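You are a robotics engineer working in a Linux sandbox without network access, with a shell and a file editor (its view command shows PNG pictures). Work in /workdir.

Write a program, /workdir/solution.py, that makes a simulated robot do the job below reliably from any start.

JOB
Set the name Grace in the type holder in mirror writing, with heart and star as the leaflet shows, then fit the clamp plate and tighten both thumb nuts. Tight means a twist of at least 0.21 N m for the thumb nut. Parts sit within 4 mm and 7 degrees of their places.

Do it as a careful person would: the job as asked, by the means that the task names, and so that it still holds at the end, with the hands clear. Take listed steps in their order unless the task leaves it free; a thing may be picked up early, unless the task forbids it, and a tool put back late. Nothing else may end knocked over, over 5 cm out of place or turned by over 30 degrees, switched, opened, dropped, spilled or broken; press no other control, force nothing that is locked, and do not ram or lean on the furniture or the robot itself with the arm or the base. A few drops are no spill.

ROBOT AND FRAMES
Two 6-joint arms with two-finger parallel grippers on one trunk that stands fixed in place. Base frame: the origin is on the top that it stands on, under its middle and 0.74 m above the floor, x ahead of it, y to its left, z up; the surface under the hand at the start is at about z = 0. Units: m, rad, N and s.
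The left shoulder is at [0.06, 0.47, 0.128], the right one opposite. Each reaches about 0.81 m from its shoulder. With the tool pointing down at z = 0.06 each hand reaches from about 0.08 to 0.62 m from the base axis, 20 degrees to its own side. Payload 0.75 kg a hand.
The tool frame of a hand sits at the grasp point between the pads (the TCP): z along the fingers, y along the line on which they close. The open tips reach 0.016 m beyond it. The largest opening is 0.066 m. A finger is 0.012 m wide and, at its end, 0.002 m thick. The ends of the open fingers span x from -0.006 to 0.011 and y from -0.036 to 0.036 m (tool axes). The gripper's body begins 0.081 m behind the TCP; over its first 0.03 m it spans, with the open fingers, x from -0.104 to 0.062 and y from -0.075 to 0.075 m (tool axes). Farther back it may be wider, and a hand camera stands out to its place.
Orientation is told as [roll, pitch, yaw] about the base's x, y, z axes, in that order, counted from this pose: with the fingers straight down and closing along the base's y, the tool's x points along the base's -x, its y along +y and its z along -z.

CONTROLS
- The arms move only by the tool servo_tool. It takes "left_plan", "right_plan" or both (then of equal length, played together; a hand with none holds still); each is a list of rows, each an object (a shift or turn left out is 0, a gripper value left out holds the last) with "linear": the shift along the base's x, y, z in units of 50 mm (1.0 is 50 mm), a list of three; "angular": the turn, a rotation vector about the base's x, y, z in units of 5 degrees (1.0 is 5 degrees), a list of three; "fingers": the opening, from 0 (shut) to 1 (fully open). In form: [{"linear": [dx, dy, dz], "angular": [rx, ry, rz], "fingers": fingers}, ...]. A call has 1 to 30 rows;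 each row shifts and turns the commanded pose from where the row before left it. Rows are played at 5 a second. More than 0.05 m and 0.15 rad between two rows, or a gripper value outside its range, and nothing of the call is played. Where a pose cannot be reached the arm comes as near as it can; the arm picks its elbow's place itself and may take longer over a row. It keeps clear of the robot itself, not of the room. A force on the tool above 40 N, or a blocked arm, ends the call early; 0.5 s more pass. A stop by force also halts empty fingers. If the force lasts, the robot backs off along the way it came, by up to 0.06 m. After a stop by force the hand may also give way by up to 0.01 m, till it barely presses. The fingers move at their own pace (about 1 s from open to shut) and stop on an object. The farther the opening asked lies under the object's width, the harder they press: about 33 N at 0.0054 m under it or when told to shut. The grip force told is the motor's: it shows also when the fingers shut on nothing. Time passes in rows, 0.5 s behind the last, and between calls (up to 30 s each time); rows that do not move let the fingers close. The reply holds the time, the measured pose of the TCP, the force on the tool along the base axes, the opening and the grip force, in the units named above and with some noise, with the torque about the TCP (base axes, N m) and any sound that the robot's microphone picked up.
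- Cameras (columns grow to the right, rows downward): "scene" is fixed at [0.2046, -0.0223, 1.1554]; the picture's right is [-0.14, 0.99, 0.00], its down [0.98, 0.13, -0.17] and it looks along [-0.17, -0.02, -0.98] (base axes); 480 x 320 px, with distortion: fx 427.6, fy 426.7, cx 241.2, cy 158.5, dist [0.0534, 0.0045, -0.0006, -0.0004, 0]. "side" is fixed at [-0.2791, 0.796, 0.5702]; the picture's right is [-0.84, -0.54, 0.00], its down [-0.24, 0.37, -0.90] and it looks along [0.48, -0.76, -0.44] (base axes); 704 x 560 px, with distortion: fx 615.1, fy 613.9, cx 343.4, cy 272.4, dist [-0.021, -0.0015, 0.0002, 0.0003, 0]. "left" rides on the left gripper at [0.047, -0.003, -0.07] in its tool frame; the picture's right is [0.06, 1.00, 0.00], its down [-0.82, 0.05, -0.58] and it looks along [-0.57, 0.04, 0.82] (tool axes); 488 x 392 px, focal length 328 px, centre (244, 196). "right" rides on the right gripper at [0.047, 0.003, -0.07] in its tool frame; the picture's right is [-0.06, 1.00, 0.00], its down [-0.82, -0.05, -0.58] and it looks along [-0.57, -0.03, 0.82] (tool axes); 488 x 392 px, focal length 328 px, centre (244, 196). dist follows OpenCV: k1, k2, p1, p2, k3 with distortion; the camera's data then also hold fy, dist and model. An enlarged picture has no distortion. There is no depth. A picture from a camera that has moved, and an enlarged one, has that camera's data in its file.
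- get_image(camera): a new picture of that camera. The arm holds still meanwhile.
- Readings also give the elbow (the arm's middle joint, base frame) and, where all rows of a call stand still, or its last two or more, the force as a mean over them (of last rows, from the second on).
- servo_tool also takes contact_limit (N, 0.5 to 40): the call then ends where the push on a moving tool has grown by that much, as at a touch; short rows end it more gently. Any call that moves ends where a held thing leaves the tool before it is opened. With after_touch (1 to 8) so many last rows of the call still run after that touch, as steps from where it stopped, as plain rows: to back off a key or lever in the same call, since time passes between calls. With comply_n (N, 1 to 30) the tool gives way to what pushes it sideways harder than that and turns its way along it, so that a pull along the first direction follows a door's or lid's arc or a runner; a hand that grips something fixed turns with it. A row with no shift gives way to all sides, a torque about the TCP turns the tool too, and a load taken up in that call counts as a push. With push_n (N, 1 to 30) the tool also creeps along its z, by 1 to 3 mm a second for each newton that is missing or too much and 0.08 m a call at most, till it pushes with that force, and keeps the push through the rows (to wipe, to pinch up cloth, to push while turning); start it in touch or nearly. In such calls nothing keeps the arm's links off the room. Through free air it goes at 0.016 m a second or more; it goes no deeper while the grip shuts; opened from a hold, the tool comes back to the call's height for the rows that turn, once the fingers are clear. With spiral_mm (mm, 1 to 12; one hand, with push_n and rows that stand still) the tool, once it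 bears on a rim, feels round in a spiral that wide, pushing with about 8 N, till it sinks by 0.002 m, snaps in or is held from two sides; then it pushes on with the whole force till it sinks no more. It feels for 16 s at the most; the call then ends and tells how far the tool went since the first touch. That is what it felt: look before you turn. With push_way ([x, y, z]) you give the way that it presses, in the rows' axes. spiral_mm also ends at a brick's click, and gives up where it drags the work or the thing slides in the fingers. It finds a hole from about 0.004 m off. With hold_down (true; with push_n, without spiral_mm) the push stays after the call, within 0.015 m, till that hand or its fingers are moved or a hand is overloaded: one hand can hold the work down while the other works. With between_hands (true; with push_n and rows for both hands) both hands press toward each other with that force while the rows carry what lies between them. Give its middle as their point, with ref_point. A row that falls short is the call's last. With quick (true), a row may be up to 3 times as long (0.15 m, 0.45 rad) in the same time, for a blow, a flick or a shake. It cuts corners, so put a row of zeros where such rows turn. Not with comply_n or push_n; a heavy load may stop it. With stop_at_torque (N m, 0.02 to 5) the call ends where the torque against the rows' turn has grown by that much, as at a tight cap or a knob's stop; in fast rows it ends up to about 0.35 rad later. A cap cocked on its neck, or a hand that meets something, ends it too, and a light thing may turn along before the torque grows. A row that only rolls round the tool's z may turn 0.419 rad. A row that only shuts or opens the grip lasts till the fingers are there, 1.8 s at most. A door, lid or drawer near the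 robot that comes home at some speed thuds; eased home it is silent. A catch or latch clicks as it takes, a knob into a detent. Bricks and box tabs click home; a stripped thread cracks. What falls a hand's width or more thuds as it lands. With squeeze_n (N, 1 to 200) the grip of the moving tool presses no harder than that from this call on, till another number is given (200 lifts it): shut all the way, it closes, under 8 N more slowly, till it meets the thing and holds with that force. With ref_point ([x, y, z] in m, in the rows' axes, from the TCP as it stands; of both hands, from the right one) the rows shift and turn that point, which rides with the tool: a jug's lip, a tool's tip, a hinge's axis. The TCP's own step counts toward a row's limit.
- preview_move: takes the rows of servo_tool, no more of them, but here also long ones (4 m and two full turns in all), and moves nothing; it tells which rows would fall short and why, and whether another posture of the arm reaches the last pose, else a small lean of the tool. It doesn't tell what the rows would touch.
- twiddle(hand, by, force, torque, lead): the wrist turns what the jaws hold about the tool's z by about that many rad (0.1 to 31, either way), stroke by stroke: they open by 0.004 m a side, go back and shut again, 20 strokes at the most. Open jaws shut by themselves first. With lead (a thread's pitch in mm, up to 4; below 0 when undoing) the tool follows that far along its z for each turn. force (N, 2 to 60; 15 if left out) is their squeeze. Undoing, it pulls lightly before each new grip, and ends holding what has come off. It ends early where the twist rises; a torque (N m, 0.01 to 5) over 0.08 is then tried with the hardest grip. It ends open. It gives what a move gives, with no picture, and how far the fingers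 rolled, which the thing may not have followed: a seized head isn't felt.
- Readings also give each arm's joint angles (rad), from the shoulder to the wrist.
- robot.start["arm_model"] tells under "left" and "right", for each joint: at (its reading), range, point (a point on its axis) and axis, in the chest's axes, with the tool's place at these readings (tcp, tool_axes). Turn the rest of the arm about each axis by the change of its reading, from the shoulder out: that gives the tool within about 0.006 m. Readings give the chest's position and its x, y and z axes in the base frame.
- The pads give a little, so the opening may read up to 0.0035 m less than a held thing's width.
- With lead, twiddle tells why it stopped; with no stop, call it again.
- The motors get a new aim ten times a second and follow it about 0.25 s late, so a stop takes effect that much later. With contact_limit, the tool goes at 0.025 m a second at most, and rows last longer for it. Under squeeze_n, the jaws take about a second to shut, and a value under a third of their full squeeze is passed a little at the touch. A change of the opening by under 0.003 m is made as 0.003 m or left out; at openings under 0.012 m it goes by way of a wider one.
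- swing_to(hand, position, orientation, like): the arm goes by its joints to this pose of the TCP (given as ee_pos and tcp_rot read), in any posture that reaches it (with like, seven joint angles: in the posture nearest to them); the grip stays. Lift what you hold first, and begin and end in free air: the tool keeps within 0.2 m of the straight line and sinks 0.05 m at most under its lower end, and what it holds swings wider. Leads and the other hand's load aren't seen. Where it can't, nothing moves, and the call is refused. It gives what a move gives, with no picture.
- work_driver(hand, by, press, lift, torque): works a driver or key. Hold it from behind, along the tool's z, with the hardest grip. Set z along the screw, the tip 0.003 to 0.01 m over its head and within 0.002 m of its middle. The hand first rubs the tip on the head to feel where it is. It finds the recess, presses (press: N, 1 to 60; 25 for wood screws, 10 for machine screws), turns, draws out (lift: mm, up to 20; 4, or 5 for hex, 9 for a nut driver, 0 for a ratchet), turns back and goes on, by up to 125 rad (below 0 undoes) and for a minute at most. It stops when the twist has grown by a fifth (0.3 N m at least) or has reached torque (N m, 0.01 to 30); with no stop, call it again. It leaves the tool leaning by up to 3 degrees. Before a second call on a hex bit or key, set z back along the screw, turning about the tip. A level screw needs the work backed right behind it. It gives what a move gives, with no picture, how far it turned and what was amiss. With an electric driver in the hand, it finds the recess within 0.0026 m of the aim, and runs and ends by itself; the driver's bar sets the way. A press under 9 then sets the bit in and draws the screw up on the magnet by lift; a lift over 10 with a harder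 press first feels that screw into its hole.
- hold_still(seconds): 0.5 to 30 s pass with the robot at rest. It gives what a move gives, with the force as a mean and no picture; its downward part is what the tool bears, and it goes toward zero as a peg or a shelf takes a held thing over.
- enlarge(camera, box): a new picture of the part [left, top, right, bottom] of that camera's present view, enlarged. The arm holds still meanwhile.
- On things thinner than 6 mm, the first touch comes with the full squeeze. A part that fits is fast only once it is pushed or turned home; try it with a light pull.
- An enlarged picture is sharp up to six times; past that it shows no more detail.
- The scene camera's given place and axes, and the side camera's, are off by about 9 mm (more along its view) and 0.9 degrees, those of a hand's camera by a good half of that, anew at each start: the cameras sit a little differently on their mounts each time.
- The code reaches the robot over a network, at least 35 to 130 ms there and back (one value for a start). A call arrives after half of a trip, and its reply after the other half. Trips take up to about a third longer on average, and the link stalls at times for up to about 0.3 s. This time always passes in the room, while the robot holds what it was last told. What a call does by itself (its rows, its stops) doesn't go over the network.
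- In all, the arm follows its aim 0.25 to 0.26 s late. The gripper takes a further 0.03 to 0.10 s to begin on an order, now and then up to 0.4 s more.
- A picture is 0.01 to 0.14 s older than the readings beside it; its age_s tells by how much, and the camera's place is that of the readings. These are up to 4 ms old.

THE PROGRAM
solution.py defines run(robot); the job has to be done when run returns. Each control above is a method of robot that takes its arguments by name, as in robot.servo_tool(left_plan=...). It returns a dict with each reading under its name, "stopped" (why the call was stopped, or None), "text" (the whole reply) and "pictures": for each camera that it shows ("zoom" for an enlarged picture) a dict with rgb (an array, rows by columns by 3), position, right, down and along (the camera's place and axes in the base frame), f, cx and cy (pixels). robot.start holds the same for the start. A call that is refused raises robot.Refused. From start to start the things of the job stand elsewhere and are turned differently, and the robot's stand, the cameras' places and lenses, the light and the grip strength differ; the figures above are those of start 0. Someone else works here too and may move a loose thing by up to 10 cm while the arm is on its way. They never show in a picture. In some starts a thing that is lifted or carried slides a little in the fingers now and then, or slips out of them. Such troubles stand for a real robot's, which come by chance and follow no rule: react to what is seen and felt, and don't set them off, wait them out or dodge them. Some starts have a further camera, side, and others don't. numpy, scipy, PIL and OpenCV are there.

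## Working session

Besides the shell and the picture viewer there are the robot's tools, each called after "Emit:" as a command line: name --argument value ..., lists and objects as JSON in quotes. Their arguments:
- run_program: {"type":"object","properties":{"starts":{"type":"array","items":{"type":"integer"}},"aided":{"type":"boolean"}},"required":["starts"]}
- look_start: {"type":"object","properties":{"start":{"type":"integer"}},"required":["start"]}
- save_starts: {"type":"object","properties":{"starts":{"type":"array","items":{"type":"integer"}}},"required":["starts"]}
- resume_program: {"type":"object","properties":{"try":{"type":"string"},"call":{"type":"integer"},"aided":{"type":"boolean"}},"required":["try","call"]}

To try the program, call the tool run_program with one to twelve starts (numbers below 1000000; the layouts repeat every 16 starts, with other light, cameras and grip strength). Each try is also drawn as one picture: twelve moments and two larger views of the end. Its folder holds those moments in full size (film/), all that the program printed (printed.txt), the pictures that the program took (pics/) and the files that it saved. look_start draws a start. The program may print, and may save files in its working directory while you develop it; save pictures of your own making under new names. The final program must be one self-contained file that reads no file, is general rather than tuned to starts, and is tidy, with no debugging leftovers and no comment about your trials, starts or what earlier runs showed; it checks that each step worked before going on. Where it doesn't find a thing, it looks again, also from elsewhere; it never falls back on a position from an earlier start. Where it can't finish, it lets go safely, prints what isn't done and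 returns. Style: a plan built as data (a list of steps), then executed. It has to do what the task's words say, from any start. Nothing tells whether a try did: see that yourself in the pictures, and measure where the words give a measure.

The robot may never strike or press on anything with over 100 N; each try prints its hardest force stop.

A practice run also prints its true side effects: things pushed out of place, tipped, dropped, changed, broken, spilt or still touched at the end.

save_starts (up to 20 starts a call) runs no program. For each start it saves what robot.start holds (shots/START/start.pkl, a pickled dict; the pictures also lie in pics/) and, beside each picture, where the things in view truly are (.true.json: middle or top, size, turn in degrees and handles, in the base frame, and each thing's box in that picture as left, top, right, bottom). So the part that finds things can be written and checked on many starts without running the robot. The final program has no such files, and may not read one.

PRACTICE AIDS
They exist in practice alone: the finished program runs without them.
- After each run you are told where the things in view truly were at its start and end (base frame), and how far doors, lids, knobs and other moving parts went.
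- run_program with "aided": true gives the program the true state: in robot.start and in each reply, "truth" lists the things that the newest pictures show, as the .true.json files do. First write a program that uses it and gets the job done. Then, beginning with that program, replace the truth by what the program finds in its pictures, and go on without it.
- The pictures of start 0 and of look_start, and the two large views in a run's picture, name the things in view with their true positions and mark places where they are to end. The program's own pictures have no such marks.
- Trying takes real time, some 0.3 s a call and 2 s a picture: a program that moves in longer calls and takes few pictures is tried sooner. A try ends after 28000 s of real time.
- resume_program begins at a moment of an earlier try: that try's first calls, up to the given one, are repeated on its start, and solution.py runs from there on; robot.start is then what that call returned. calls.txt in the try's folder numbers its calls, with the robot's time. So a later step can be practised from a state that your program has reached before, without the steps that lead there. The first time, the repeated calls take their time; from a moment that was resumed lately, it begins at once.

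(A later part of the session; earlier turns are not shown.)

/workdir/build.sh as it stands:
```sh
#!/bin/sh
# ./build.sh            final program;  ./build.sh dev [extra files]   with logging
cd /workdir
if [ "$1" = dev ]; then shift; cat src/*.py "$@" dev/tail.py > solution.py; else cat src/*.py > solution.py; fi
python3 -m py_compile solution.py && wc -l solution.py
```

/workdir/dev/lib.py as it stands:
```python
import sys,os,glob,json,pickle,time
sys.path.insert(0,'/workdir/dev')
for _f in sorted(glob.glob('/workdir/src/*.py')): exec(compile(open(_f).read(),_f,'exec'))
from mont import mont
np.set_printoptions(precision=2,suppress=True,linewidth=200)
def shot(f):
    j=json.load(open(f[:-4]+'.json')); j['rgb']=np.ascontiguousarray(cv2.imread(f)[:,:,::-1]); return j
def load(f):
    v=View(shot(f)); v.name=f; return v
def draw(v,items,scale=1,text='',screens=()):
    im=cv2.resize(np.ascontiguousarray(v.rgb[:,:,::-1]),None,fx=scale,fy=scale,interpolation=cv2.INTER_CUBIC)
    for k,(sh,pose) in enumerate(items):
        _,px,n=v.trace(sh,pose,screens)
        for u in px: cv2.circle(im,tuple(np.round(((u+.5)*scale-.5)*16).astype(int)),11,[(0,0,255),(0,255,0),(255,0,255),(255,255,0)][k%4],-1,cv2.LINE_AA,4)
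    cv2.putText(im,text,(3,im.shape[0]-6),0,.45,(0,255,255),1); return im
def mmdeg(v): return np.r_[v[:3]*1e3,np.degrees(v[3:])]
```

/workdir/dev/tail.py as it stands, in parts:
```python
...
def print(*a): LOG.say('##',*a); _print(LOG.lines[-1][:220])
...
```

```bash
cd /workdir && cat dev/tail.py dev/resume.py dev/pick.py dev/sl.py; ls runs | tail -30
```

```text
# ---- dev only
import pickle as _pickle, time as _time, traceback as _tb, base64 as _b64, zlib as _z
np.set_printoptions(precision=2, suppress=True, linewidth=200)
def mmdeg(v): return np.r_[v[:3]*1e3, np.degrees(v[3:])]
class _Log:
    def __init__(s, robot):
        s.r=robot; s.log=[('start',{},s.strip(robot.start))]; s.start=robot.start; s.Refused=robot.Refused; s.notes=[]; s.last=robot.start; s.lines=[]; s.base=globals().get('BASE',0)
    def strip(s, r):
        d=dict(r); d['pictures']={c:{k:v for k,v in p.items() if k!='rgb'} for c,p in r.get('pictures',{}).items()}; return d
    def __getattr__(s, name):
        def f(**k):
            try: r=getattr(s.r,name)(**k)
            except s.Refused as e:
                s.log.append((name,k,{'refused':str(e)})); s.say('REFUSED',name,e); raise
            s.log.append((name,k,s.strip(r)))
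            if 'time' in r: s.last=r
            if r.get('stopped') or name=='swing_to' or (name!='preview_move' and 'out of reach' in r.get('text','')) or 'sound' in r.get('text',''): s.say('  !',name,r.get('stopped'),[l for l in r['text'].split('\n') if 'sound' in l or 'rolled' in l])
            return r
        return f
    def say(s,*a): s.lines.append('%d t%.0f '%(len(s.log)-1,s.last.get('time',0))+' '.join(str(x) for x in a))
    def save(s): _pickle.dump((s.log,s.notes),open('log.pkl','wb')); open('trace.txt','w').write('\n'.join(s.lines)+'\n')
_locate=locate
def locate(shape,view,guess,doubt,screens=()):
    t=_time.process_time(); f=_locate(shape,view,guess,doubt,screens)
    nm=lambda sh:next(k for k,v in {**TYPES,**{k:v for k,v in globals().items() if isinstance(v,Shape)},**{k:v for k,v in SHAPES.items() if ' on its ' in k}}.items() if v is sh)
    LOG.notes.append(dict(kind='fit',call=len(LOG.log)-1,shape=nm(shape),guess=guess,doubt=doubt,fit=tuple(f),screens=[(nm(a),b) for a,b in screens],clear=cv2.imencode('.png',view.clear)[1],cpu=_time.process_time()-t))
    return f
def _trace(cls,name,show):
    f=getattr(cls,name)
    def g(self,*a,**k):
        r=f(self,*a,**k); LOG.say(' ',name,*show(self,r,*a)); return r
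    setattr(cls,name,g)
def _fits(): return ' '.join('%s%.2f'%(n['shape'][:2],n['fit'][1]) for n in LOG.notes if n['kind']=='fit' and n['call']==len(LOG.log)-1)
_trace(Hands,'go',lambda s,r,arm,anchor,goal,marks:(arm.side[0],anchor,(goal[:3,3]*1e3).round(1),'miss',mmdeg(r).round(1),'F',LOG.last.get(arm.side+'_ft_force'),_fits()))
_trace(Hands,'pick',lambda s,r,arm,name,*a:(arm.side,name,r,mmdeg(untwist(DOWN@arm.hold)).round(1),arm.opening))
_trace(Hands,'put_down',lambda s,r,arm,*a:(arm.side,*a[:1],LOG.last[arm.side+'_ft_force']))
_trace(Hands,'inspect',lambda s,r,arm,name:(arm.side,r,mmdeg(untwist(s.world.poses[r])).round(),' '.join('%s%.2f'%(n['shape'][-4:],n['fit'][1]) for n in LOG.notes if n['kind']=='fit' and n['call']==len(LOG.log)-1)))
_trace(Hands,'take_in',lambda s,r,chart,sight:(sorted(s.known),'unsure',s.unsure,'room %.3f'%s.room,[s.world.poses[k][:2,3].round(2) for k in('spot','yard') if k in s.world.poses],' '.join('%s%.2f'%(r[1][:2],r[0]) for r in sorted(getattr(chart,'readings',[]),key=lambda r:-r[0])[:11])))
_trace(Job,'stroke',lambda s,r,name,*a:(name,r,mmdeg(untwist(s.in_holder(name))).round(1),_fits(),'tool',mmdeg(s.world.errors[s.world.slots['right','tool']]).round(2),'sag',(s.right.sag*1e3).round()))
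_trace(Job,'hover',lambda s,r,*a:(_fits(),'rowX',np.array([s.in_holder(n)[0,3]*1e3 for n in s.placed if n in ROW]).round(1)))
_enter=Job.enter
def _e(s,entry,*a): LOG.say('  enter',(entry[:3,3]*1e3).round(1)); return _enter(s,entry,*a)
Job.enter=_e
_trace(Job,'check',lambda s,r,name,goal,*a:(name,mmdeg(gap(goal,s.in_holder(name))).round(1),_fits()))
_trace(Arm,'roll',lambda s,r,a:(round(a/DEG),'T',round(s.torque,2),'F',LOG.last['right_ft_force'],'pos',(s.reading[:3,3]*1e3).round(1),np.degrees(s.reading[:2,2]).round(1),s.opening))
_print=print
def print(*a): LOG.say('##',*a); _print(LOG.lines[-1][:220])
def _state(job): return dict(world=job.world.__dict__,arms=[{k:v for k,v in a.__dict__.items() if k not in('robot','world')} for a in job.arms],job={k:v for k,v in job.__dict__.items() if k not in('robot','world','arms','left','right')})
_attempt=attempt
def attempt(job,words,action,name):
    LOG.say('STEP',words); LOG.notes.append(dict(kind='state',call=len(LOG.log)-1+LOG.base,step=words,state=_pickle.dumps(_state(job))))
    r=_attempt(job,words,action,name); LOG.save(); return r
if 'STATE' in globals():
    def _init(job,robot):
        S=_pickle.loads(_z.decompress(_b64.b64decode(STATE))); job.robot=robot; job.world=Map(); job.world.__dict__.update(S['world']); job.unsure=set(); job.__dict__.update(S['job'])
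        job.arms=job.left,job.right=[Arm.__new__(Arm) for _ in range(2)]
        for a,d in zip(job.arms,S['arms']): a.__dict__.update(d,robot=robot,world=job.world)
    Job.__init__=_init; PLAN=PLAN[([p[0] for p in PLAN]+['clear the hands']).index(STEP):]
if 'UNTIL' in globals(): PLAN=PLAN[:[p[0] for p in PLAN].index(UNTIL)+1]
_run=run
def run(robot):
    global LOG
    LOG=_Log(robot)
    try: _run(LOG)
    except Exception: _print(_tb.format_exc())
    finally:
        LOG.save(); _print('calls',len(LOG.log),'time',LOG.last['time'],'cpu',round(_time.process_time(),1))
# python3 dev/resume.py RUN "step words" ["until words"] [extra files] : build a dev program that starts at that step
import sys,glob,pickle,base64,zlib,os
d=glob.glob('/workdir/runs/'+sys.argv[1]+'*')[0]; L,N=pickle.load(open(d+'/log.pkl','rb'))
n=[n for n in N if n['kind']=='state' and sys.argv[2] in n['step']][0]
s='\nSTATE=%r\nSTEP=%r\nBASE=%d\n'%(base64.b64encode(zlib.compress(n['state'])).decode(),n['step'],n['call'])
if len(sys.argv)>3 and sys.argv[3]: s+='UNTIL=%r\n'%sys.argv[3]
open('/workdir/tmp/state.py','w').write(s); os.system('/workdir/build.sh dev tmp/state.py '+' '.join(sys.argv[4:])); print('resume',os.path.basename(d),n['call'])
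# python3 dev/pick.py RUN scale cols call call ... : overlays of chosen calls (nearest picture at or after)
from lib import *
from show import loadrun,getshape
d=glob.glob('runs/'+sys.argv[1]+'*')[0]; L,N,P=loadrun(d); sc=float(sys.argv[2]); ims=[]
for c in map(int,sys.argv[4:]):
    i=min(k for k in P if k>=c); v=load(P[i]); ns=[n for n in N if n['call']==i]
    if ns: v.clear=cv2.imdecode(ns[0]['clear'],0)
    im=cv2.resize(np.ascontiguousarray(v.rgb[:,:,::-1]),None,fx=sc,fy=sc,interpolation=cv2.INTER_CUBIC)
    if os.environ.get('G'): im=(255*(im/255.)**float(os.environ['G'])).astype(np.uint8)
    for k,n in enumerate(ns*(not os.environ.get('RAW'))):
        f=Fit(*n['fit']); _,px,_=v.trace(getshape(n['shape']),f.pose,[(getshape(s),p) for s,p in n['screens']])
        for u in px: cv2.circle(im,tuple(np.round(((u+.5)*sc-.5)*16).astype(int)),10,[(0,0,255),(0,255,0),(255,0,255),(255,255,0)][k%4],-1,cv2.LINE_AA,4)
    cv2.putText(im,'%d '%i+' '.join('%s %.2f'%(n['shape'][:5],n['fit'][1]) for n in ns[:5]),(3,im.shape[0]-6),0,.45,(0,255,255),1); ims.append(im)
mont(ims,'tmp/a.png',int(sys.argv[3]),1)
from lib import *
for d in sorted(sum([glob.glob('runs/'+a+'*') for a in sys.argv[1:]],[])):
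    L,N=pickle.load(open(d+'/log.pkl','rb')); T=open(d+'/trace.txt').read().split('\n')
    for i,l in enumerate(L):
        if 'left the tool' in str(l[2].get('stopped')):
            side='left' if 'left_plan' in l[1] else 'right'; prev=[k for k in range(i) if L[k][0]=='servo_tool'][-3:]
            print(d,i,l[2]['stopped'][:30],[t[:110] for t in T if ' pick ' in t and 'True' in t and i-5<int(t.split()[0])<=i])
            for k in prev+[i]: r=L[k][2]; print('   ',k,r['time'],np.array(r[side+'_ee_pos'])*1e3,r[side+'_gripper_width'],r[side+'_gripper_force'],len(L[k][1][side+'_plan']))
            print('    rows',np.cumsum([r['linear'] for r in l[1][side+'_plan']],0)[:11].__mul__(50).round().tolist())
020_start14
021_start14
022_start16
022_start19
022_start21
022_start25
023_start19
024_start2
025_start2
026_start48
027_start57
028_start57
029_start57
030_start64
030_start67
031_start67
032_start69
032_start74
032_start76
033_start79
033_start90
033_start92
034_start100
034_start102
034_start103
034_start104
034_start107
034_start109
034_start110
034_start97
```

```bash
cd /workdir && ./build.sh dev && python3 dev/resume.py 034_start103 "set the type star" "set the type star"; cat runs/034_start103/trace.txt | head -40 | cut -c1-220
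```

```text
1585 solution.py
1590 solution.py
resume 034_start103 27
0 t0 STEP find the hand cameras' places
4 t12 STEP measure the holder
21 t12   take_in ['A', 'B', 'C', 'E', 'G', 'K', 'R', 'far nut', 'heart', 'holder', 'near nut', 'plate', 'spot', 'star'] room 0.055 he0.96 st0.95 K0.91 C0.90 G0.90 A0.90 R0.89 B0.88 E0.85 he0.59 he0.57
23 t24   hover HO0.88 rowX []
25 t26   hover HO0.92 rowX []
27 t31   hover HO0.96 rowX []
27 t31 STEP set the type star
28 t36   pick right star False [  0.   0.   0.   0. 180.   0.] 0.066
36 t48   go l star [ 1.   0.  44.8] miss [-2.7 -1.8 -1.  -0.1 -0.2 -0.4] F [0.9, 1.1, -1.5] st0.78
38 t50   go l star [ 1.   0.  44.8] miss [-2.4 -1.1 -1.4 -0.3  0.2 -0.1] F [-1.6, 4.1, -1.5] st0.80
40 t52   go l star [ 1.   0.  28.3] miss [ 0.8 -0.3  0.1 -0.1 -0.2 -0.1] F [1.2, -2.4, 0.0] st0.75
43 t54   pick left star True [ -1.5  -0.  -27.9   0.1   0.1   0.2] 0.0202
51 t67   put_down left
56 t75   go r star [-1.  -0.  44.8] miss [-0.4  0.   2.4  0.5  0.7 -0.1] F [-0.2, -0.5, -1.0] st0.76
58 t77   go r star [-1.  -0.  28.3] miss [-0.1 -0.7 -1.3  0.   0.2 -0.1] F [0.3, 2.9, -0.4] st0.74
60 t79   go r star [-1.  -0.  28.3] miss [ 0.3 -1.3 -0.5 -0.1  0.1  0.2] F [-1.3, -3.3, -0.7] st0.74
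63 t82   pick right star True [ -0.8  -0.1 -28.    0.3  -0.5 179.8] 0.0202
64 t84   ! servo_tool stopped in row 6 (right hand): the held thing left the tool; the commanded pose is now the measured one []
64 t84 ## set the type star: the right arm was stopped: stopped in row 6 (right hand): the held thing left the tool; the commanded pose is now the measured one
68 t88   ! swing_to None []
89 t103   take_in ['A', 'B', 'C', 'E', 'G', 'K', 'R', 'far nut', 'heart', 'holder', 'near nut', 'plate', 'spot'] room 0.054 he0.97 K0.91 C0.91 G0.90 R0.90 A0.88 B0.87 E0.83 he0.58 st0.56 he0.54
108 t115   take_in ['A', 'B', 'C', 'E', 'G', 'K', 'R', 'far nut', 'heart', 'holder', 'near nut', 'plate', 'spot'] room 0.054 he0.97 C0.91 K0.91 G0.91 R0.90 A0.89 B0.87 E0.84 he0.58 st0.57 he0.55
120 t131   take_in ['A', 'B', 'C', 'E', 'G', 'K', 'R', 'far nut', 'heart', 'holder', 'near nut', 'plate', 'spot'] room 0.054 he0.72 he0.59 he0.56 he0.53 he0.51 he0.49 he0.46 he0.46 he0.45 he0.45 he0.45
132 t143   take_in ['A', 'B', 'C', 'E', 'G', 'K', 'R', 'far nut', 'heart', 'holder', 'near nut', 'plate', 'spot'] room 0.054 K0.77 G0.75 C0.72 G0.63 A0.61 he0.61 he0.55 he0.54 he0.52 C0.51 he0.51
144 t154   take_in ['A', 'B', 'C', 'E', 'G', 'K', 'R', 'far nut', 'heart', 'holder', 'near nut', 'plate', 'spot'] room 0.054 he0.56 he0.49 he0.47 he0.46 he0.46 he0.46 he0.45 he0.45 he0.44 he0.44 he0.44
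156 t166   take_in ['A', 'B', 'C', 'E', 'G', 'K', 'R', 'far nut', 'heart', 'holder', 'near nut', 'plate', 'spot'] room 0.054 R0.84 A0.79 C0.73 G0.72 he0.59 E0.55 he0.55 he0.54 he0.53 he0.53 he0.51
168 t177   take_in ['A', 'B', 'C', 'E', 'G', 'K', 'R', 'far nut', 'heart', 'holder', 'near nut', 'plate', 'spot'] room 0.054 he0.60 R0.59 he0.58 he0.57 he0.57 he0.57 he0.54 he0.53 he0.53 he0.52 he0.50
168 t177 ## set the type star: cannot find star
191 t199   take_in ['A', 'B', 'C', 'E', 'G', 'K', 'R', 'far nut', 'heart', 'holder', 'near nut', 'plate', 'spot'] room 0.054 he0.97 K0.91 C0.91 G0.90 R0.90 A0.88 B0.87 E0.84 he0.59 st0.56 he0.53
210 t211   take_in ['A', 'B', 'C', 'E', 'G', 'K', 'R', 'far nut', 'heart', 'holder', 'near nut', 'plate', 'spot'] room 0.054 he0.97 G0.91 K0.91 C0.90 R0.90 A0.89 B0.87 E0.82 he0.58 st0.56 he0.55
222 t227   take_in ['A', 'B', 'C', 'E', 'G', 'K', 'R', 'far nut', 'heart', 'holder', 'near nut', 'plate', 'spot'] room 0.054 he0.73 he0.60 he0.55 he0.52 he0.51 he0.46 he0.46 he0.46 he0.45 he0.45 he0.44
234 t238   take_in ['A', 'B', 'C', 'E', 'G', 'K', 'R', 'far nut', 'heart', 'holder', 'near nut', 'plate', 'spot'] room 0.054 K0.79 G0.75 C0.72 A0.61 he0.59 he0.57 he0.56 he0.54 he0.54 he0.52 C0.51
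246 t250   take_in ['A', 'B', 'C', 'E', 'G', 'K', 'R', 'far nut', 'heart', 'holder', 'near nut', 'plate', 'spot'] room 0.054 he0.56 he0.54 he0.53 he0.52 he0.51 he0.51 he0.48 he0.48 he0.47 he0.47 he0.46
258 t262   take_in ['A', 'B', 'C', 'E', 'G', 'K', 'R', 'far nut', 'heart', 'holder', 'near nut', 'plate', 'spot'] room 0.054 R0.85 G0.73 C0.70 he0.68 A0.61 he0.59 he0.57 E0.53 he0.51 he0.50 he0.47
270 t274   take_in ['A', 'B', 'C', 'E', 'G', 'K', 'R', 'far nut', 'heart', 'holder', 'near nut', 'plate', 'spot'] room 0.054 R0.62 he0.59 he0.59 he0.59 he0.57 he0.54 he0.54 he0.53 he0.51 he0.50 he0.49
270 t274 ## set the type star: cannot find star
293 t296   take_in ['A', 'B', 'C', 'E', 'G', 'K', 'R', 'far nut', 'heart', 'holder', 'near nut', 'plate', 'spot'] room 0.054 he0.97 K0.91 C0.91 G0.90 R0.90 A0.89 B0.87 E0.84 he0.61 he0.58 st0.56
312 t308   take_in ['A', 'B', 'C', 'E', 'G', 'K', 'R', 'far nut', 'heart', 'holder', 'near nut', 'plate', 'spot'] room 0.054 he0.97 C0.91 K0.91 G0.91 R0.90 A0.89 B0.87 E0.83 he0.58 st0.57 he0.55
324 t325   take_in ['A', 'B', 'C', 'E', 'G', 'K', 'R', 'far nut', 'heart', 'holder', 'near nut', 'plate', 'spot'] room 0.054 he0.70 he0.59 he0.57 A0.54 he0.50 he0.47 he0.46 he0.45 he0.45 he0.44 C0.44
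336 t336   take_in ['A', 'B', 'C', 'E', 'G', 'K', 'R', 'far nut', 'heart', 'holder', 'near nut', 'plate', 'spot'] room 0.054 K0.78 G0.77 C0.73 he0.63 A0.61 he0.53 he0.52 he0.50 he0.50 he0.49 he0.49
```

Emit:
resume_program --try "034_start103" --call 27

```text
start 103: the program ran to its end; ended at 535 s after 387 calls; force stops 0; side effects: none; picture: runs/035_start103/film.png
truly, at the start (base frame, m): star type middle [0.211, 0.08, 0.017], turned -104.0 degrees; letter e type middle [0.288, 0.174, 0.017], turned -107.0 degrees; letter c type middle [0.312, 0.055, 0.017], turned -104.0 degrees; letter a type middle [0.338, 0.162, 0.017], turned -107.0 degrees; letter r type middle [0.237, 0.186, 0.017], turned -107.0 degrees; letter g type middle [0.275, 0.121, 0.017], turned -101.0 degrees; heart type middle [0.224, 0.133, 0.017], turned -101.0 degrees; clamp plate middle [0.379, -0.292, 0.011], turned 87.0 degrees; thumb nut middle [0.203, -0.265, 0.008], turned 57.0 degrees; thumb nut middle [0.123, -0.281, 0.008], turned -15.0 degrees; letter b type middle [0.325, 0.109, 0.017], turned -101.0 degrees; letter k type middle [0.262, 0.067, 0.017], turned -104.0 degrees; type case middle [0.275, 0.121, 0.004], turned -104.0 degrees; type holder middle [0.3, -0.263, 0.024], turned -90.0 degrees; leaflet middle [0.592, -0.203, 0.133], turned -93.0 degrees; plate rest middle [0.41, -0.37, 0.007], turned -90.0 degrees
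truly, at the end (base frame, m): star type middle [0.292, 0.411, 0.01], turned 0.0 degrees; letter e type middle [0.288, 0.174, 0.017], turned -107.0 degrees; letter c type middle [0.312, 0.055, 0.017], turned -104.0 degrees; letter a type middle [0.338, 0.162, 0.017], turned -107.0 degrees; letter r type middle [0.237, 0.186, 0.017], turned -107.0 degrees; letter g type middle [0.275, 0.121, 0.017], turned -101.0 degrees; heart type middle [0.224, 0.133, 0.017], turned -101.0 degrees; clamp plate middle [0.379, -0.292, 0.011], turned 87.0 degrees; thumb nut middle [0.203, -0.265, 0.008], turned 57.0 degrees; thumb nut middle [0.123, -0.281, 0.008], turned -15.0 degrees; type holder middle [0.3, -0.263, 0.024], turned -90.0 degrees; type case middle [0.275, 0.121, 0.004], turned -104.0 degrees; plate rest middle [0.41, -0.37, 0.007], turned -90.0 degrees; letter b type middle [0.325, 0.109, 0.017], turned -101.0 degrees; letter k type middle [0.262, 0.067, 0.017], turned -104.0 degrees; leaflet middle [0.592, -0.203, 0.133], turned -93.0 degrees
34 t83 ## set the type star: the right arm was stopped: stopped in row 6 (right hand): the held thing left the tool; the commanded pose is now the measured one
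139 t230 ## set the type star: star on its end is not seen in the hand
143 t235 ## set the type star: the left arm was stopped: stopped in row 8 (left hand): the held thing left the tool; the commanded pose is now the measured one
200 t307 ## set the type star: star on its side is not where it was
267 t383 ## set the type star: the left hand does not come to rest over star on its side
323 t452 ## set the type star: star on its side is not where it was
384 t525 ## set the type star: the left hand does not come to rest over star on its side
387 t535 ## Not done: set the type star
calls 388 time 535.2 cpu 61.0
```

```bash
cd /workdir && cut -c1-260 runs/035_start103/trace.txt
```

```text
0 t31 STEP set the type star
1 t36   pick right star False [  0.   0.   0.   0. 180.   0.] 0.066
9 t48   go l star [ 1.   0.  44.8] miss [-2.  -0.5 -1.7 -0.2  0.1 -0.3] F [0.3, 0.5, -0.9] st0.82
11 t50   go l star [ 1.   0.  28.2] miss [-1.1 -0.8 -0.1 -0.  -0.   0.1] F [-0.6, 0.2, -0.2] st0.77
14 t53   pick left star True [ -0.1   0.  -27.8  -0.   -0.    0. ] 0.0202
21 t66   put_down left [1.3, -2.7, 0.9]
26 t74   go r star [-1.   0.  44.8] miss [ 0.4  1.   0.8  0.4  0.4 -0.1] F [0.9, 2.0, -0.3] st0.74
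28 t76   go r star [-1.   0.  28.2] miss [-0.5 -0.4  2.   0.2  0.6  0.1] F [-0.1, 0.1, -1.2] st0.73
30 t78   go r star [-1.   0.  28.2] miss [ 1.3 -0.7 -1.2 -0.2 -0.1  0.1] F [-0.5, -1.2, -1.4] st0.73
33 t81   pick right star True [  0.3  -0.1 -27.1   0.1  -0.5 180. ] 0.0202
34 t83   ! servo_tool stopped in row 6 (right hand): the held thing left the tool; the commanded pose is now the measured one []
34 t83 ## set the type star: the right arm was stopped: stopped in row 6 (right hand): the held thing left the tool; the commanded pose is now the measured one
38 t88   ! swing_to None []
59 t102   take_in ['A', 'B', 'C', 'E', 'G', 'K', 'R', 'far nut', 'heart', 'holder', 'near nut', 'plate', 'spot', 'star', 'yard'] unsure {'star'} room 0.055 [array([ 0.16, -0.01]), array([0.33, 0.36])] he0.96 K0.93 G0.92 C0.90 A0.90 R0.88 B0.86 E0.83 he0.61 st0
64 t124   inspect left star on its head [ 88. -37.  -0.   0.  -1. 143.] star0.17 star0.15 star0.17 star0.15 star0.11 star0.35 star0.15 star0.13 side0.54 side0.75 side0.68 side0.74 side0.68 side0.47 side0.39 side0.19  end0.51  end0.71  end0.67  end0.42  end0.46
71 t133   go l star on its head [-1.   0.  44.8] miss [-0.9  0.1 -2.4  0.5 -0.  -0. ] F [0.6, -4.0, 0.7] st0.79
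73 t135   go l star on its head [-1.   0.  25.8] miss [ 0.5  0.8 -1.2 -0.2  0.  -0.2] F [0.4, -0.2, -0.7] st0.86
76 t138   pick left star on its head True [  -0.5   -0.   -24.5   -1.5   -0.1 -179.8] 0.02
84 t159   put_down left yard [0.6, -0.3, -0.4]
89 t165   go l star on its head [-19.7   0.   37.2] miss [-6.3 -0.8 -7.2  0.1  1.8 -2. ] F [-2.3, 0.2, -0.6] st0.99
91 t167   go l star on its head [-19.7   0.   37.2] miss [ 0.6 -0.8  1.4  0.9 -0.2 -1. ] F [-1.4, 2.4, -0.5] st0.99
93 t169   go l star on its head [-7.   0.  23.1] miss [-2.2 -1.9 -4.5  1.1  0.5 -1.3] F [-1.1, -0.1, 0.1] st0.87
95 t170   go l star on its head [-7.   0.  23.1] miss [ 0.4  0.4  0.7  0.6 -0.3 -0.7] F [0.4, 0.3, -0.5] st0.87
98 t173   pick left star on its head True [-11.5  -0.1 -21.6  -0.1  41.7   1.7] 0.02
105 t188   put_down left yard [1.5, -2.0, 0.9]
123 t193   take_in ['A', 'B', 'C', 'E', 'G', 'K', 'R', 'far nut', 'heart', 'holder', 'near nut', 'plate', 'spot', 'star', 'yard'] unsure {'star'} room 0.058 [array([ 0.16, -0.01]), array([0.1 , 0.25])] he0.96 C0.91 G0.91 K0.90 B0.89 A0.88 R0.88 E0.84 he0.58 st
127 t212   inspect left star on its end [339. 366.  -2.  -0.  -3.   0.] star0.19 star0.38 star0.22 star0.29 star0.26 star0.30 star0.20 star0.31 side0.56 side0.60 side0.51 side0.52 side0.55 side0.54 side0.76 side0.57  end0.44  end0.67  end0.59  end0.48  end0.38
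132 t224   go l star on its end [ 4.5 -1.  46.8] miss [ 1.2  0.6  0.9 -0.5 -0.9  0.2] F [3.4, -1.1, -0.2] st0.76
134 t226   go l star on its end [ 4.5 -1.  25.8] miss [-3.4 -0.2 -0.7  0.4 -0.5  0.3] F [-3.0, -0.3, -1.1] st0.94
136 t228   go l star on its end [ 4.5 -1.  25.8] miss [-1.4  1.2 -0.5  0.1  0.3  0.4] F [-1.8, 0.0, -0.7] st0.93
139 t230 ## set the type star: star on its end is not seen in the hand
143 t235   ! servo_tool stopped in row 8 (left hand): the held thing left the tool; the commanded pose is now the measured one []
143 t235 ## set the type star: the left arm was stopped: stopped in row 8 (left hand): the held thing left the tool; the commanded pose is now the measured one
145 t237   ! swing_to None []
167 t250   take_in ['A', 'B', 'C', 'E', 'G', 'K', 'R', 'far nut', 'heart', 'holder', 'near nut', 'plate', 'spot', 'star', 'yard'] unsure {'star'} room 0.057 [array([ 0.16, -0.01]), array([0.42, 0.3 ])] he0.97 G0.91 C0.91 K0.90 A0.89 R0.89 B0.88 E0.85 st0.56 he
171 t267   inspect left star on its side [301. 348.  -2.  -0.   0.  49.] star0.19 star0.28 star0.19 star0.15 star0.20 star0.20 star0.19 star0.28 side0.91 side0.85 side0.74 side0.42 side0.78 side0.46 side0.66 side0.56  end0.47  end0.47  end0.76  end0.45  end0.7
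176 t277   go l star on its side [ 4.5 -1.  42.2] miss [ 0.5 -2.2  0.3  0.2  0.7 -0.1] F [1.6, 0.1, 0.5] st0.93
178 t279   go l star on its side [ 4.5 -1.  42.2] miss [-0.1 -0.7 -0.6 -0.   0.2 -0.2] F [2.0, -0.6, -0.3] st0.88
180 t280   go l star on its side [ 4.5 -1.  23.8] miss [-0.7 -0.1 -0.1  0.1  0.  -0.3] F [-1.1, 0.1, -1.3] st0.94
183 t283   pick left star on its side True [ -1.   -4.6 -23.9   0.2  -0.9  90.3] 0.0225
191 t297   put_down left yard [2.2, -3.4, 0.6]
196 t304   go l star on its side [-19.3   0.   34.8] miss [-2.9  0.2 -1.7  0.4  0.  -0.1] F [-1.1, 0.3, -1.1] st0.65
198 t305   go l star on its side [-19.3   0.   34.8] miss [ 0.2 -0.2 -0.2  0.2  0.1 -0.1] F [-1.2, 0.5, -0.6] st0.63
200 t307 ## set the type star: star on its side is not where it was
222 t318   take_in ['A', 'B', 'C', 'E', 'G', 'K', 'R', 'far nut', 'heart', 'holder', 'near nut', 'plate', 'spot', 'star', 'yard'] unsure {'star'} room 0.056 [array([ 0.16, -0.01]), array([0.3 , 0.41])] he0.95 K0.91 C0.91 G0.90 A0.89 B0.88 R0.87 E0.85 st0.57 he
227 t338   inspect left star on its side [417. 298.  -2.  -0.   1.   1.] star0.22 star0.27 star0.17 star0.21 star0.27 star0.34 star0.19 star0.36 side0.59 side0.58 side0.52 side0.51 side0.64 side0.49 side0.96 side0.90  end0.53  end0.56  end0.62  end0.48  end0.4
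232 t350   go l star on its side [ 4.5 -1.  42.2] miss [ 1.3 -0.8 -0.7  0.2 -0.1 -0.1] F [3.3, -1.5, 0.3] st0.97
234 t351   go l star on its side [ 4.5 -1.  23.8] miss [-0.8  1.1 -1.9 -0.  -0.1 -0. ] F [0.4, -0.7, -0.7] st0.95
236 t353   go l star on its side [ 4.5 -1.  23.8] miss [-2.1  1.7 -1.7  0.3  0.1  0. ] F [-1.4, 0.0, -0.2] st0.96
238 t354   go l star on its side [ 4.5 -1.  23.8] miss [-2.6  1.8 -1.6  0.2  0.4  0. ] F [-1.1, 1.2, -1.4] st0.96
240 t355   go l star on its side [ 4.5 -1.  23.8] miss [-1.   0.9 -0.1  0.1  0.2  0.1] F [-2.2, 0.7, -1.5] st0.96
243 t358   pick left star on its side True [ -0.   -4.6 -23.9   0.2  -0.9  90.2] 0.0225
250 t370   put_down left yard [0.6, 0.3, -0.4]
254 t376   ! servo_tool None []
255 t376   go l star on its side [-19.3   0.   34.8] miss [-30.4  -1.9  35.9  -0.6  -0.9   0.2] F [-2.6, 0.2, 3.0] st0.81
256 t376   ! swing_to None []
257 t377   ! servo_tool None []
258 t377   go l star on its side [-19.3   0.   34.8] miss [-27.8  -2.1  33.7  -0.6  -0.9  -0. ] F [-1.8, 0.7, 2.6] st0.74
259 t378   ! swing_to None []
260 t379   ! servo_tool None []
261 t379   go l star on its side [-19.3   0.   34.8] miss [-26.4  -2.2  33.4  -0.7  -0.9  -0.4] F [-1.8, -0.2, 1.3] st0.74
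262 t380   ! swing_to None []
263 t381   ! servo_tool None []
264 t381   go l star on its side [-19.3   0.   34.8] miss [-24.4  -1.9  32.8  -0.8  -1.   -0.7] F [-2.7, -0.1, 2.1] st0.72
265 t382   ! swing_to None []
266 t383   ! servo_tool None []
267 t383   go l star on its side [-19.3   0.   34.8] miss [-22.3  -1.6  32.4  -0.8  -1.1  -1.1] F [-2.3, 0.3, 2.3] st0.72
267 t383 ## set the type star: the left hand does not come to rest over star on its side
269 t384   ! swing_to None []
290 t393   take_in ['A', 'B', 'C', 'E', 'G', 'K', 'R', 'far nut', 'heart', 'holder', 'near nut', 'plate', 'spot', 'star', 'yard'] unsure {'star'} room 0.056 [array([ 0.16, -0.01]), array([0.4 , 0.31])] he0.96 K0.90 G0.90 C0.90 R0.90 A0.89 B0.88 E0.84 he0.60 st
294 t410   inspect left star on its side [303. 405.  -2.   0.   1.   0.] star0.29 star0.31 star0.17 star0.23 star0.29 star0.31 star0.29 star0.30 side0.54 side0.56 side0.50 side0.39 side0.51 side0.47 side0.85 side0.91  end0.48  end0.57  end0.69  end0.41  end0.4
299 t422   go l star on its side [ 4.5 -1.  42.2] miss [ 2.2 -0.1 -0.9  0.3  0.4  0.2] F [1.9, -0.1, -0.3] st0.97
301 t424   go l star on its side [ 4.5 -1.  42.2] miss [ 1.5  0.4 -0.9  0.   0.1  0. ] F [3.7, 0.0, -0.9] st0.96
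303 t425   go l star on its side [ 4.5 -1.  23.8] miss [-0.9  1.2  1.7  0.2  0.1  0. ] F [-0.5, 0.3, -0.4] st0.97
305 t426   go l star on its side [ 4.5 -1.  23.8] miss [-0.6 -0.1  0.3 -0.   0.   0. ] F [-0.2, 0.7, -1.2] st0.97
308 t429   pick left star on its side True [ -0.8  -4.6 -24.3   0.4  -0.5  90.8] 0.0225
316 t444   put_down left yard [1.3, -1.4, -0.5]
321 t450   go l star on its side [-19.3   0.   34.8] miss [-1.6  0.7 -1.9  0.1  0.3  0.3] F [-0.9, 1.0, 0.3] st0.65
323 t452 ## set the type star: star on its side is not where it was
345 t463   take_in ['A', 'B', 'C', 'E', 'G', 'K', 'R', 'far nut', 'heart', 'holder', 'near nut', 'plate', 'spot', 'star', 'yard'] unsure {'star'} room 0.055 [array([ 0.16, -0.01]), array([0.29, 0.41])] he0.97 K0.92 R0.90 G0.89 C0.89 A0.88 B0.88 E0.83 st0.56 he
350 t482   inspect left star on its side [403. 311.  -2.  -0.   1.   0.] star0.20 star0.36 star0.21 star0.40 star0.26 star0.34 star0.20 star0.34 side0.59 side0.55 side0.52 side0.51 side0.62 side0.48 side0.92 side0.92  end0.45  end0.55  end0.61  end0.41  end0.5
355 t494   go l star on its side [ 4.5 -1.  42.2] miss [ 0.8 -0.9  0.6  0.4 -0.1 -0. ] F [-0.4, -1.1, -1.6] st0.97
357 t496   go l star on its side [ 4.5 -1.  23.8] miss [ 0.2  0.4  1.   0.2 -0.4 -0.1] F [0.1, 0.2, -0.1] st0.95
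360 t499   pick left star on its side True [ -0.5  -4.7 -24.8  -0.2  -0.4  90.4] 0.0225
367 t512   put_down left yard [-0.5, 1.0, -1.6]
371 t518   ! servo_tool None []
372 t518   go l star on its side [-19.3   0.   34.8] miss [-29.7  -2.6  37.3  -1.   -0.5   0.2] F [-1.8, 0.3, 3.6] st0.78
373 t519   ! swing_to None []
374 t519   ! servo_tool None []
375 t519   go l star on its side [-19.3   0.   34.8] miss [-27.8  -4.1  37.8  -1.8  -1.    0.3] F [-2.6, 1.2, 3.4] st0.70
376 t520   ! swing_to None []
377 t521   ! servo_tool None []
378 t521   go l star on its side [-19.3   0.   34.8] miss [-25.6  -5.5  38.4  -2.6  -1.5   0.6] F [-2.7, 0.7, 3.4] st0.67
379 t522   ! swing_to None []
380 t523   ! servo_tool None []
381 t523   go l star on its side [-19.3   0.   34.8] miss [-23.6  -6.8  37.9  -3.2  -1.8   0.8] F [-2.6, 0.7, 3.5] st0.68
382 t524   ! swing_to None []
383 t525   ! servo_tool None []
384 t525   go l star on its side [-19.3   0.   34.8] miss [-21.5  -7.8  38.4  -3.9  -2.2   0.9] F [-2.0, -0.1, 4.2] st0.68
384 t525 ## set the type star: the left hand does not come to rest over star on its side
384 t525 STEP clear the hands
385 t526   ! swing_to None []
387 t535 ## Not done: set the type star
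```

View /workdir/runs/035_start103/film.png

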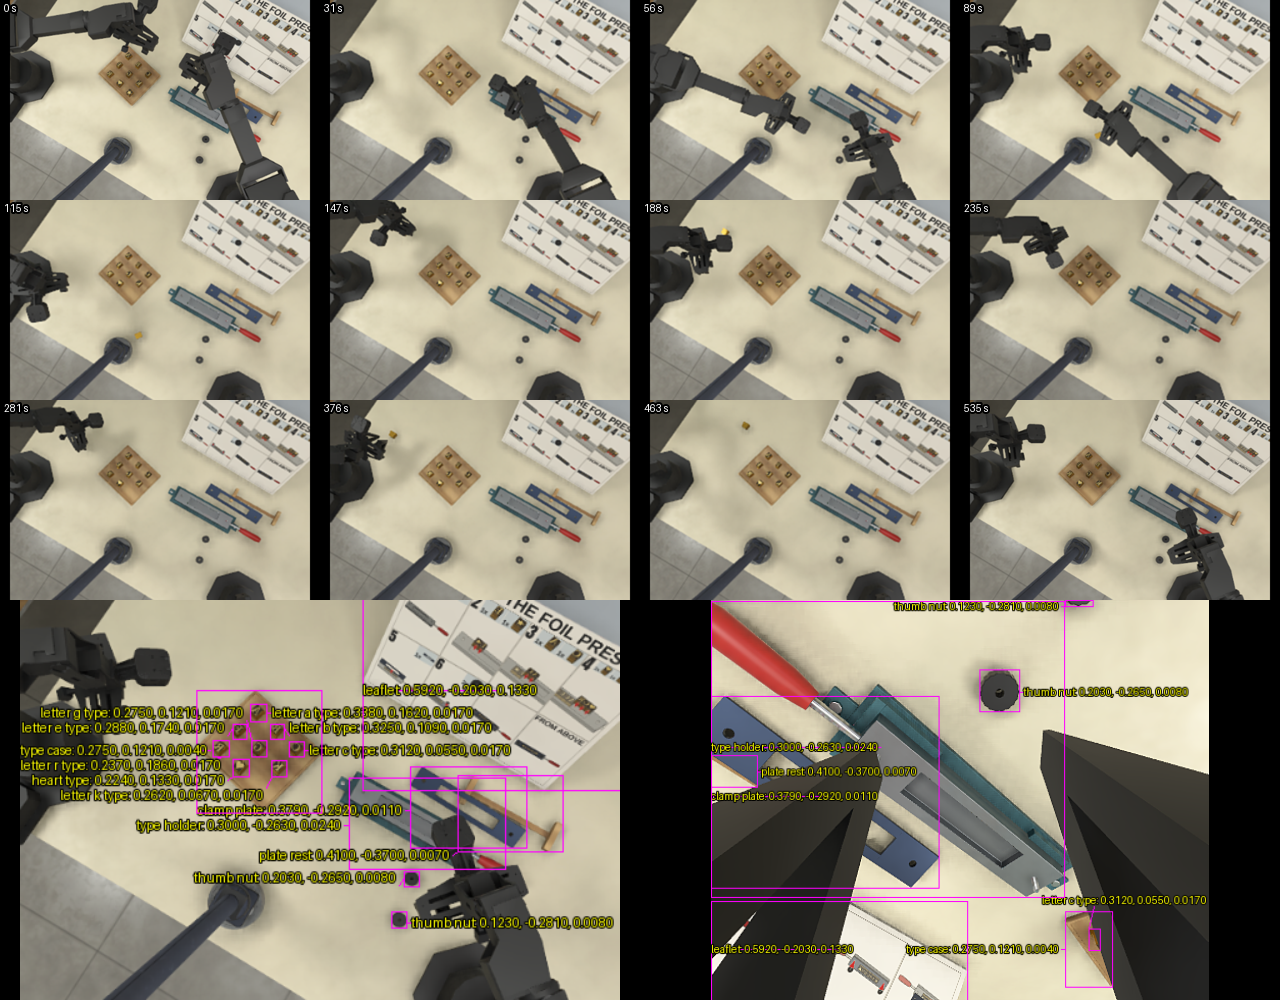

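```bash
cd /workdir && RAW=1 python3 dev/pick.py 035 0.8 4 62 64 71 73 76 89 93 98 103 125 127 134 139 169 171 196 198 199 225 227
```

```text
(no output)
```

View /workdir/tmp/a.png

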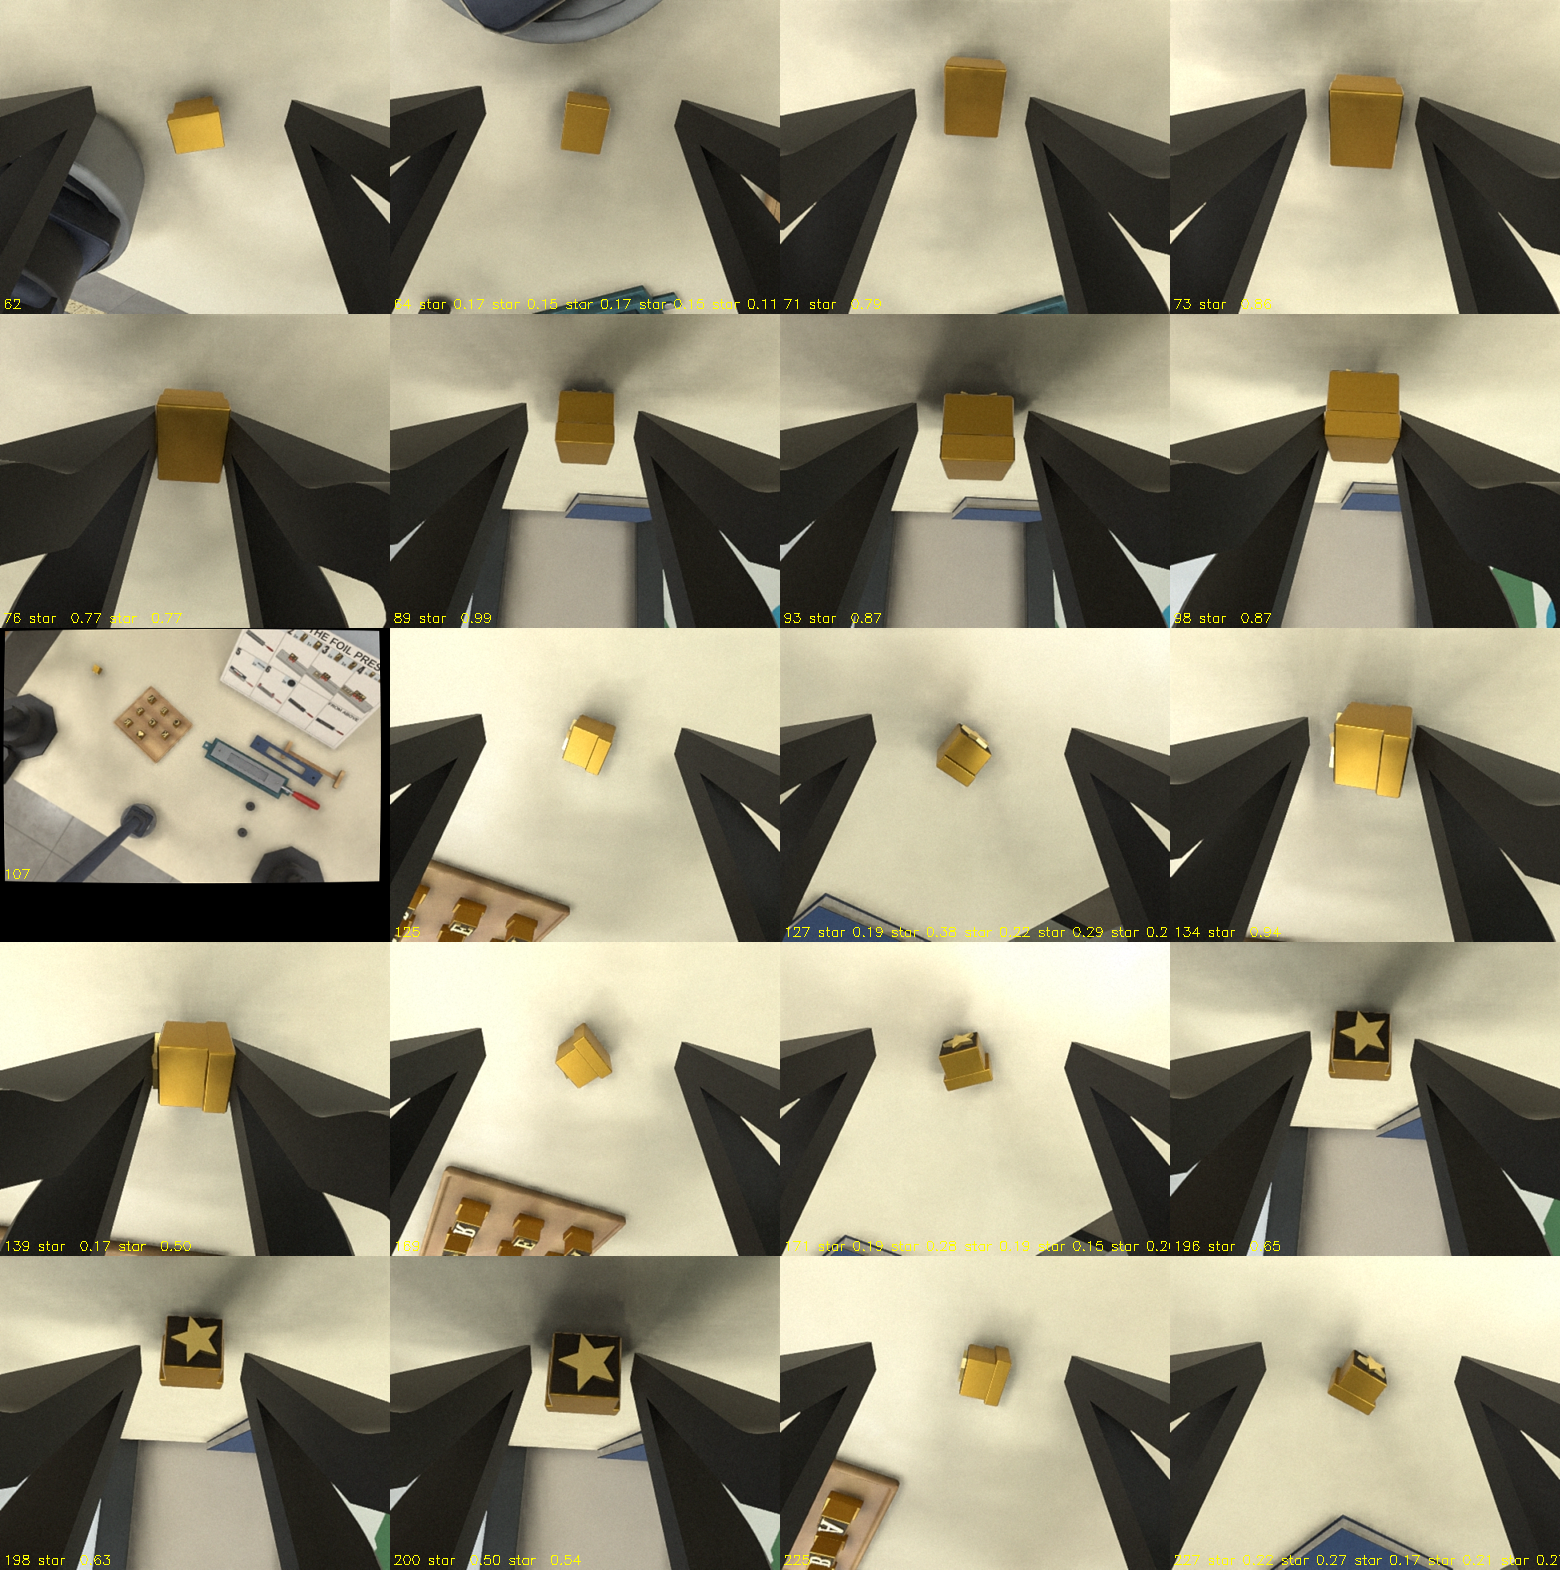

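```bash
cd /workdir && python3 - <<'E'
import pickle
L,N=pickle.load(open('runs/035_start103/log.pkl','rb'))
for i in [251,252,254,257,194,195]:
    print(i,L[i][0],L[i][2].get('text','')[:900].replace('\n',' | '))
    print()
E
python3 dev/pick.py 035 1.3 3 134 139 196 200 227 243
```

```text
251 preview_move every row is in reach

252 servo_tool time: 374.5 | left_ee_pos: [0.2518, 0.4109, 0.0683] | left_tcp_rot: [-0.003, -0.725, 0.032] | left_ft_force: [-0.4, 2.3, 0.9] | left_ft_torque: [-0.09, 0.0, -0.09] | left_gripper_width: 0.0345 | left_gripper_force: 0.0 | left_joint angles: [0.812, -0.747, 0.0, 2.923, -0.932, 0.66, 1.515] | left_elbow: [-0.0499, 0.5858, 0.3881] | right_ee_pos: [0.2073, -0.6186, 0.2009] | right_tcp_rot: [0.012, -0.018, -0.777] | right_ft_force: [-0.2, -0.6, 0.3] | right_ft_torque: [0.01, 0.03, -0.01] | right_gripper_width: 0.04 | right_gripper_force: 0.2 | right_joint angles: [-0.803, -0.506, 0.0, 2.138, 0.014, 1.492, -0.028] | right_elbow: [-0.0051, -0.4029, 0.4191] | left joints allow a turn about the tool's z of: [1.047, -0.524] | chest position: [-0.0001, -0.0, 0.1282] | chest axes: [[1.0, 0.0, 0.0], [0.0, 1.0, 0.0], [0.0, 0.0, 1.0]]

254 servo_tool time: 375.5 | left_ee_pos: [0.2542, 0.4102, 0.0663] | left_tcp_rot: [-0.002, -0.726, 0.031] | left_ft_force: [-2.6, 0.2, 3.0] | left_ft_torque: [0.04, 0.02, 0.09] | left_gripper_width: 0.0345 | left_gripper_force: 0.0 | left_joint angles: [0.799, -0.723, 0.0, 2.923, -0.96, 0.639, 1.539] | left_elbow: [-0.0472, 0.5801, 0.3919] | left hand out of reach, approached as far as the arm can: row 1 (row 1: the arm would meet the robot's body; short by 0.003 m and 0.0 rad) | right_ee_pos: [0.2073, -0.6186, 0.2009] | right_tcp_rot: [0.012, -0.018, -0.777] | right_ft_force: [0.4, -0.6, 0.1] | right_ft_torque: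 [-0.02, -0.02, -0.01] | right_gripper_width: 0.04 | right_gripper_force: 0.0 | right_joint angles: [-0.803, -0.506, 0.0, 2.138, 0.014, 1.492, -0.028] | right_elbow: [-0.0051, -0.4029, 0.4191] | left joints allow a turn about the tool's z of: [1.047, -0.524] | chest position: [-0.0001, -0.0, 0.1282] | chest axes: [[1.0, 0.0, 0.0], [0

257 servo_tool time: 377.3 | left_ee_pos: [0.2569, 0.4101, 0.0644] | left_tcp_rot: [-0.002, -0.724, 0.028] | left_ft_force: [-1.8, 0.7, 2.6] | left_ft_torque: [0.05, 0.04, 0.1] | left_gripper_width: 0.0345 | left_gripper_force: 0.2 | left_joint angles: [0.773, -0.703, 0.0, 2.923, -0.979, 0.607, 1.541] | left_elbow: [-0.046, 0.5741, 0.3951] | left hand out of reach, approached as far as the arm can: row 1 (row 1: the arm would meet the robot's body; short by 0.006 m and 0.017 rad) | right_ee_pos: [0.2073, -0.6186, 0.201] | right_tcp_rot: [0.012, -0.018, -0.777] | right_ft_force: [-0.5, -0.4, 0.2] | right_ft_torque: [0.01, 0.03, 0.03] | right_gripper_width: 0.04 | right_gripper_force: 0.0 | right_joint angles: [-0.803, -0.506, 0.0, 2.138, 0.014, 1.492, -0.028] | right_elbow: [-0.0051, -0.4029, 0.4191] | left joints allow a turn about the tool's z of: [1.047, -0.524] | chest position: [-0.0001, -0.0, 0.1282] | chest axes: [[1.0, 0.0, 0.0], [0.0

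194 get_image taken

195 servo_tool time: 303.8 | left_ee_pos: [0.3973, 0.3076, 0.0318] | left_tcp_rot: [0.025, -0.717, 0.012] | left_ft_force: [-1.1, 0.3, -1.1] | left_ft_torque: [-0.01, 0.0, -0.02] | left_gripper_width: 0.0345 | left_gripper_force: 0.1 | left_joint angles: [0.684, 0.087, 0.0, 2.407, -1.424, 0.459, 1.976] | left_elbow: [0.1259, 0.4159, 0.4219] | right_ee_pos: [0.2076, -0.6182, 0.1996] | right_tcp_rot: [0.014, -0.01, -0.777] | right_ft_force: [0.1, 0.1, -0.4] | right_ft_torque: [0.01, -0.01, 0.01] | right_gripper_width: 0.04 | right_gripper_force: 0.0 | right_joint angles: [-0.801, -0.501, 0.0, 2.14, 0.014, 1.494, -0.026] | right_elbow: [-0.0042, -0.404, 0.4199] | left joints allow a turn about the tool's z of: [5.061, -1.047] | chest position: [-0.0001, -0.0, 0.1282] | chest axes: [[1.0, 0.0, 0.0], [0.0, 1.0, 0.0], [0.0, 0.0, 1.0]]
```

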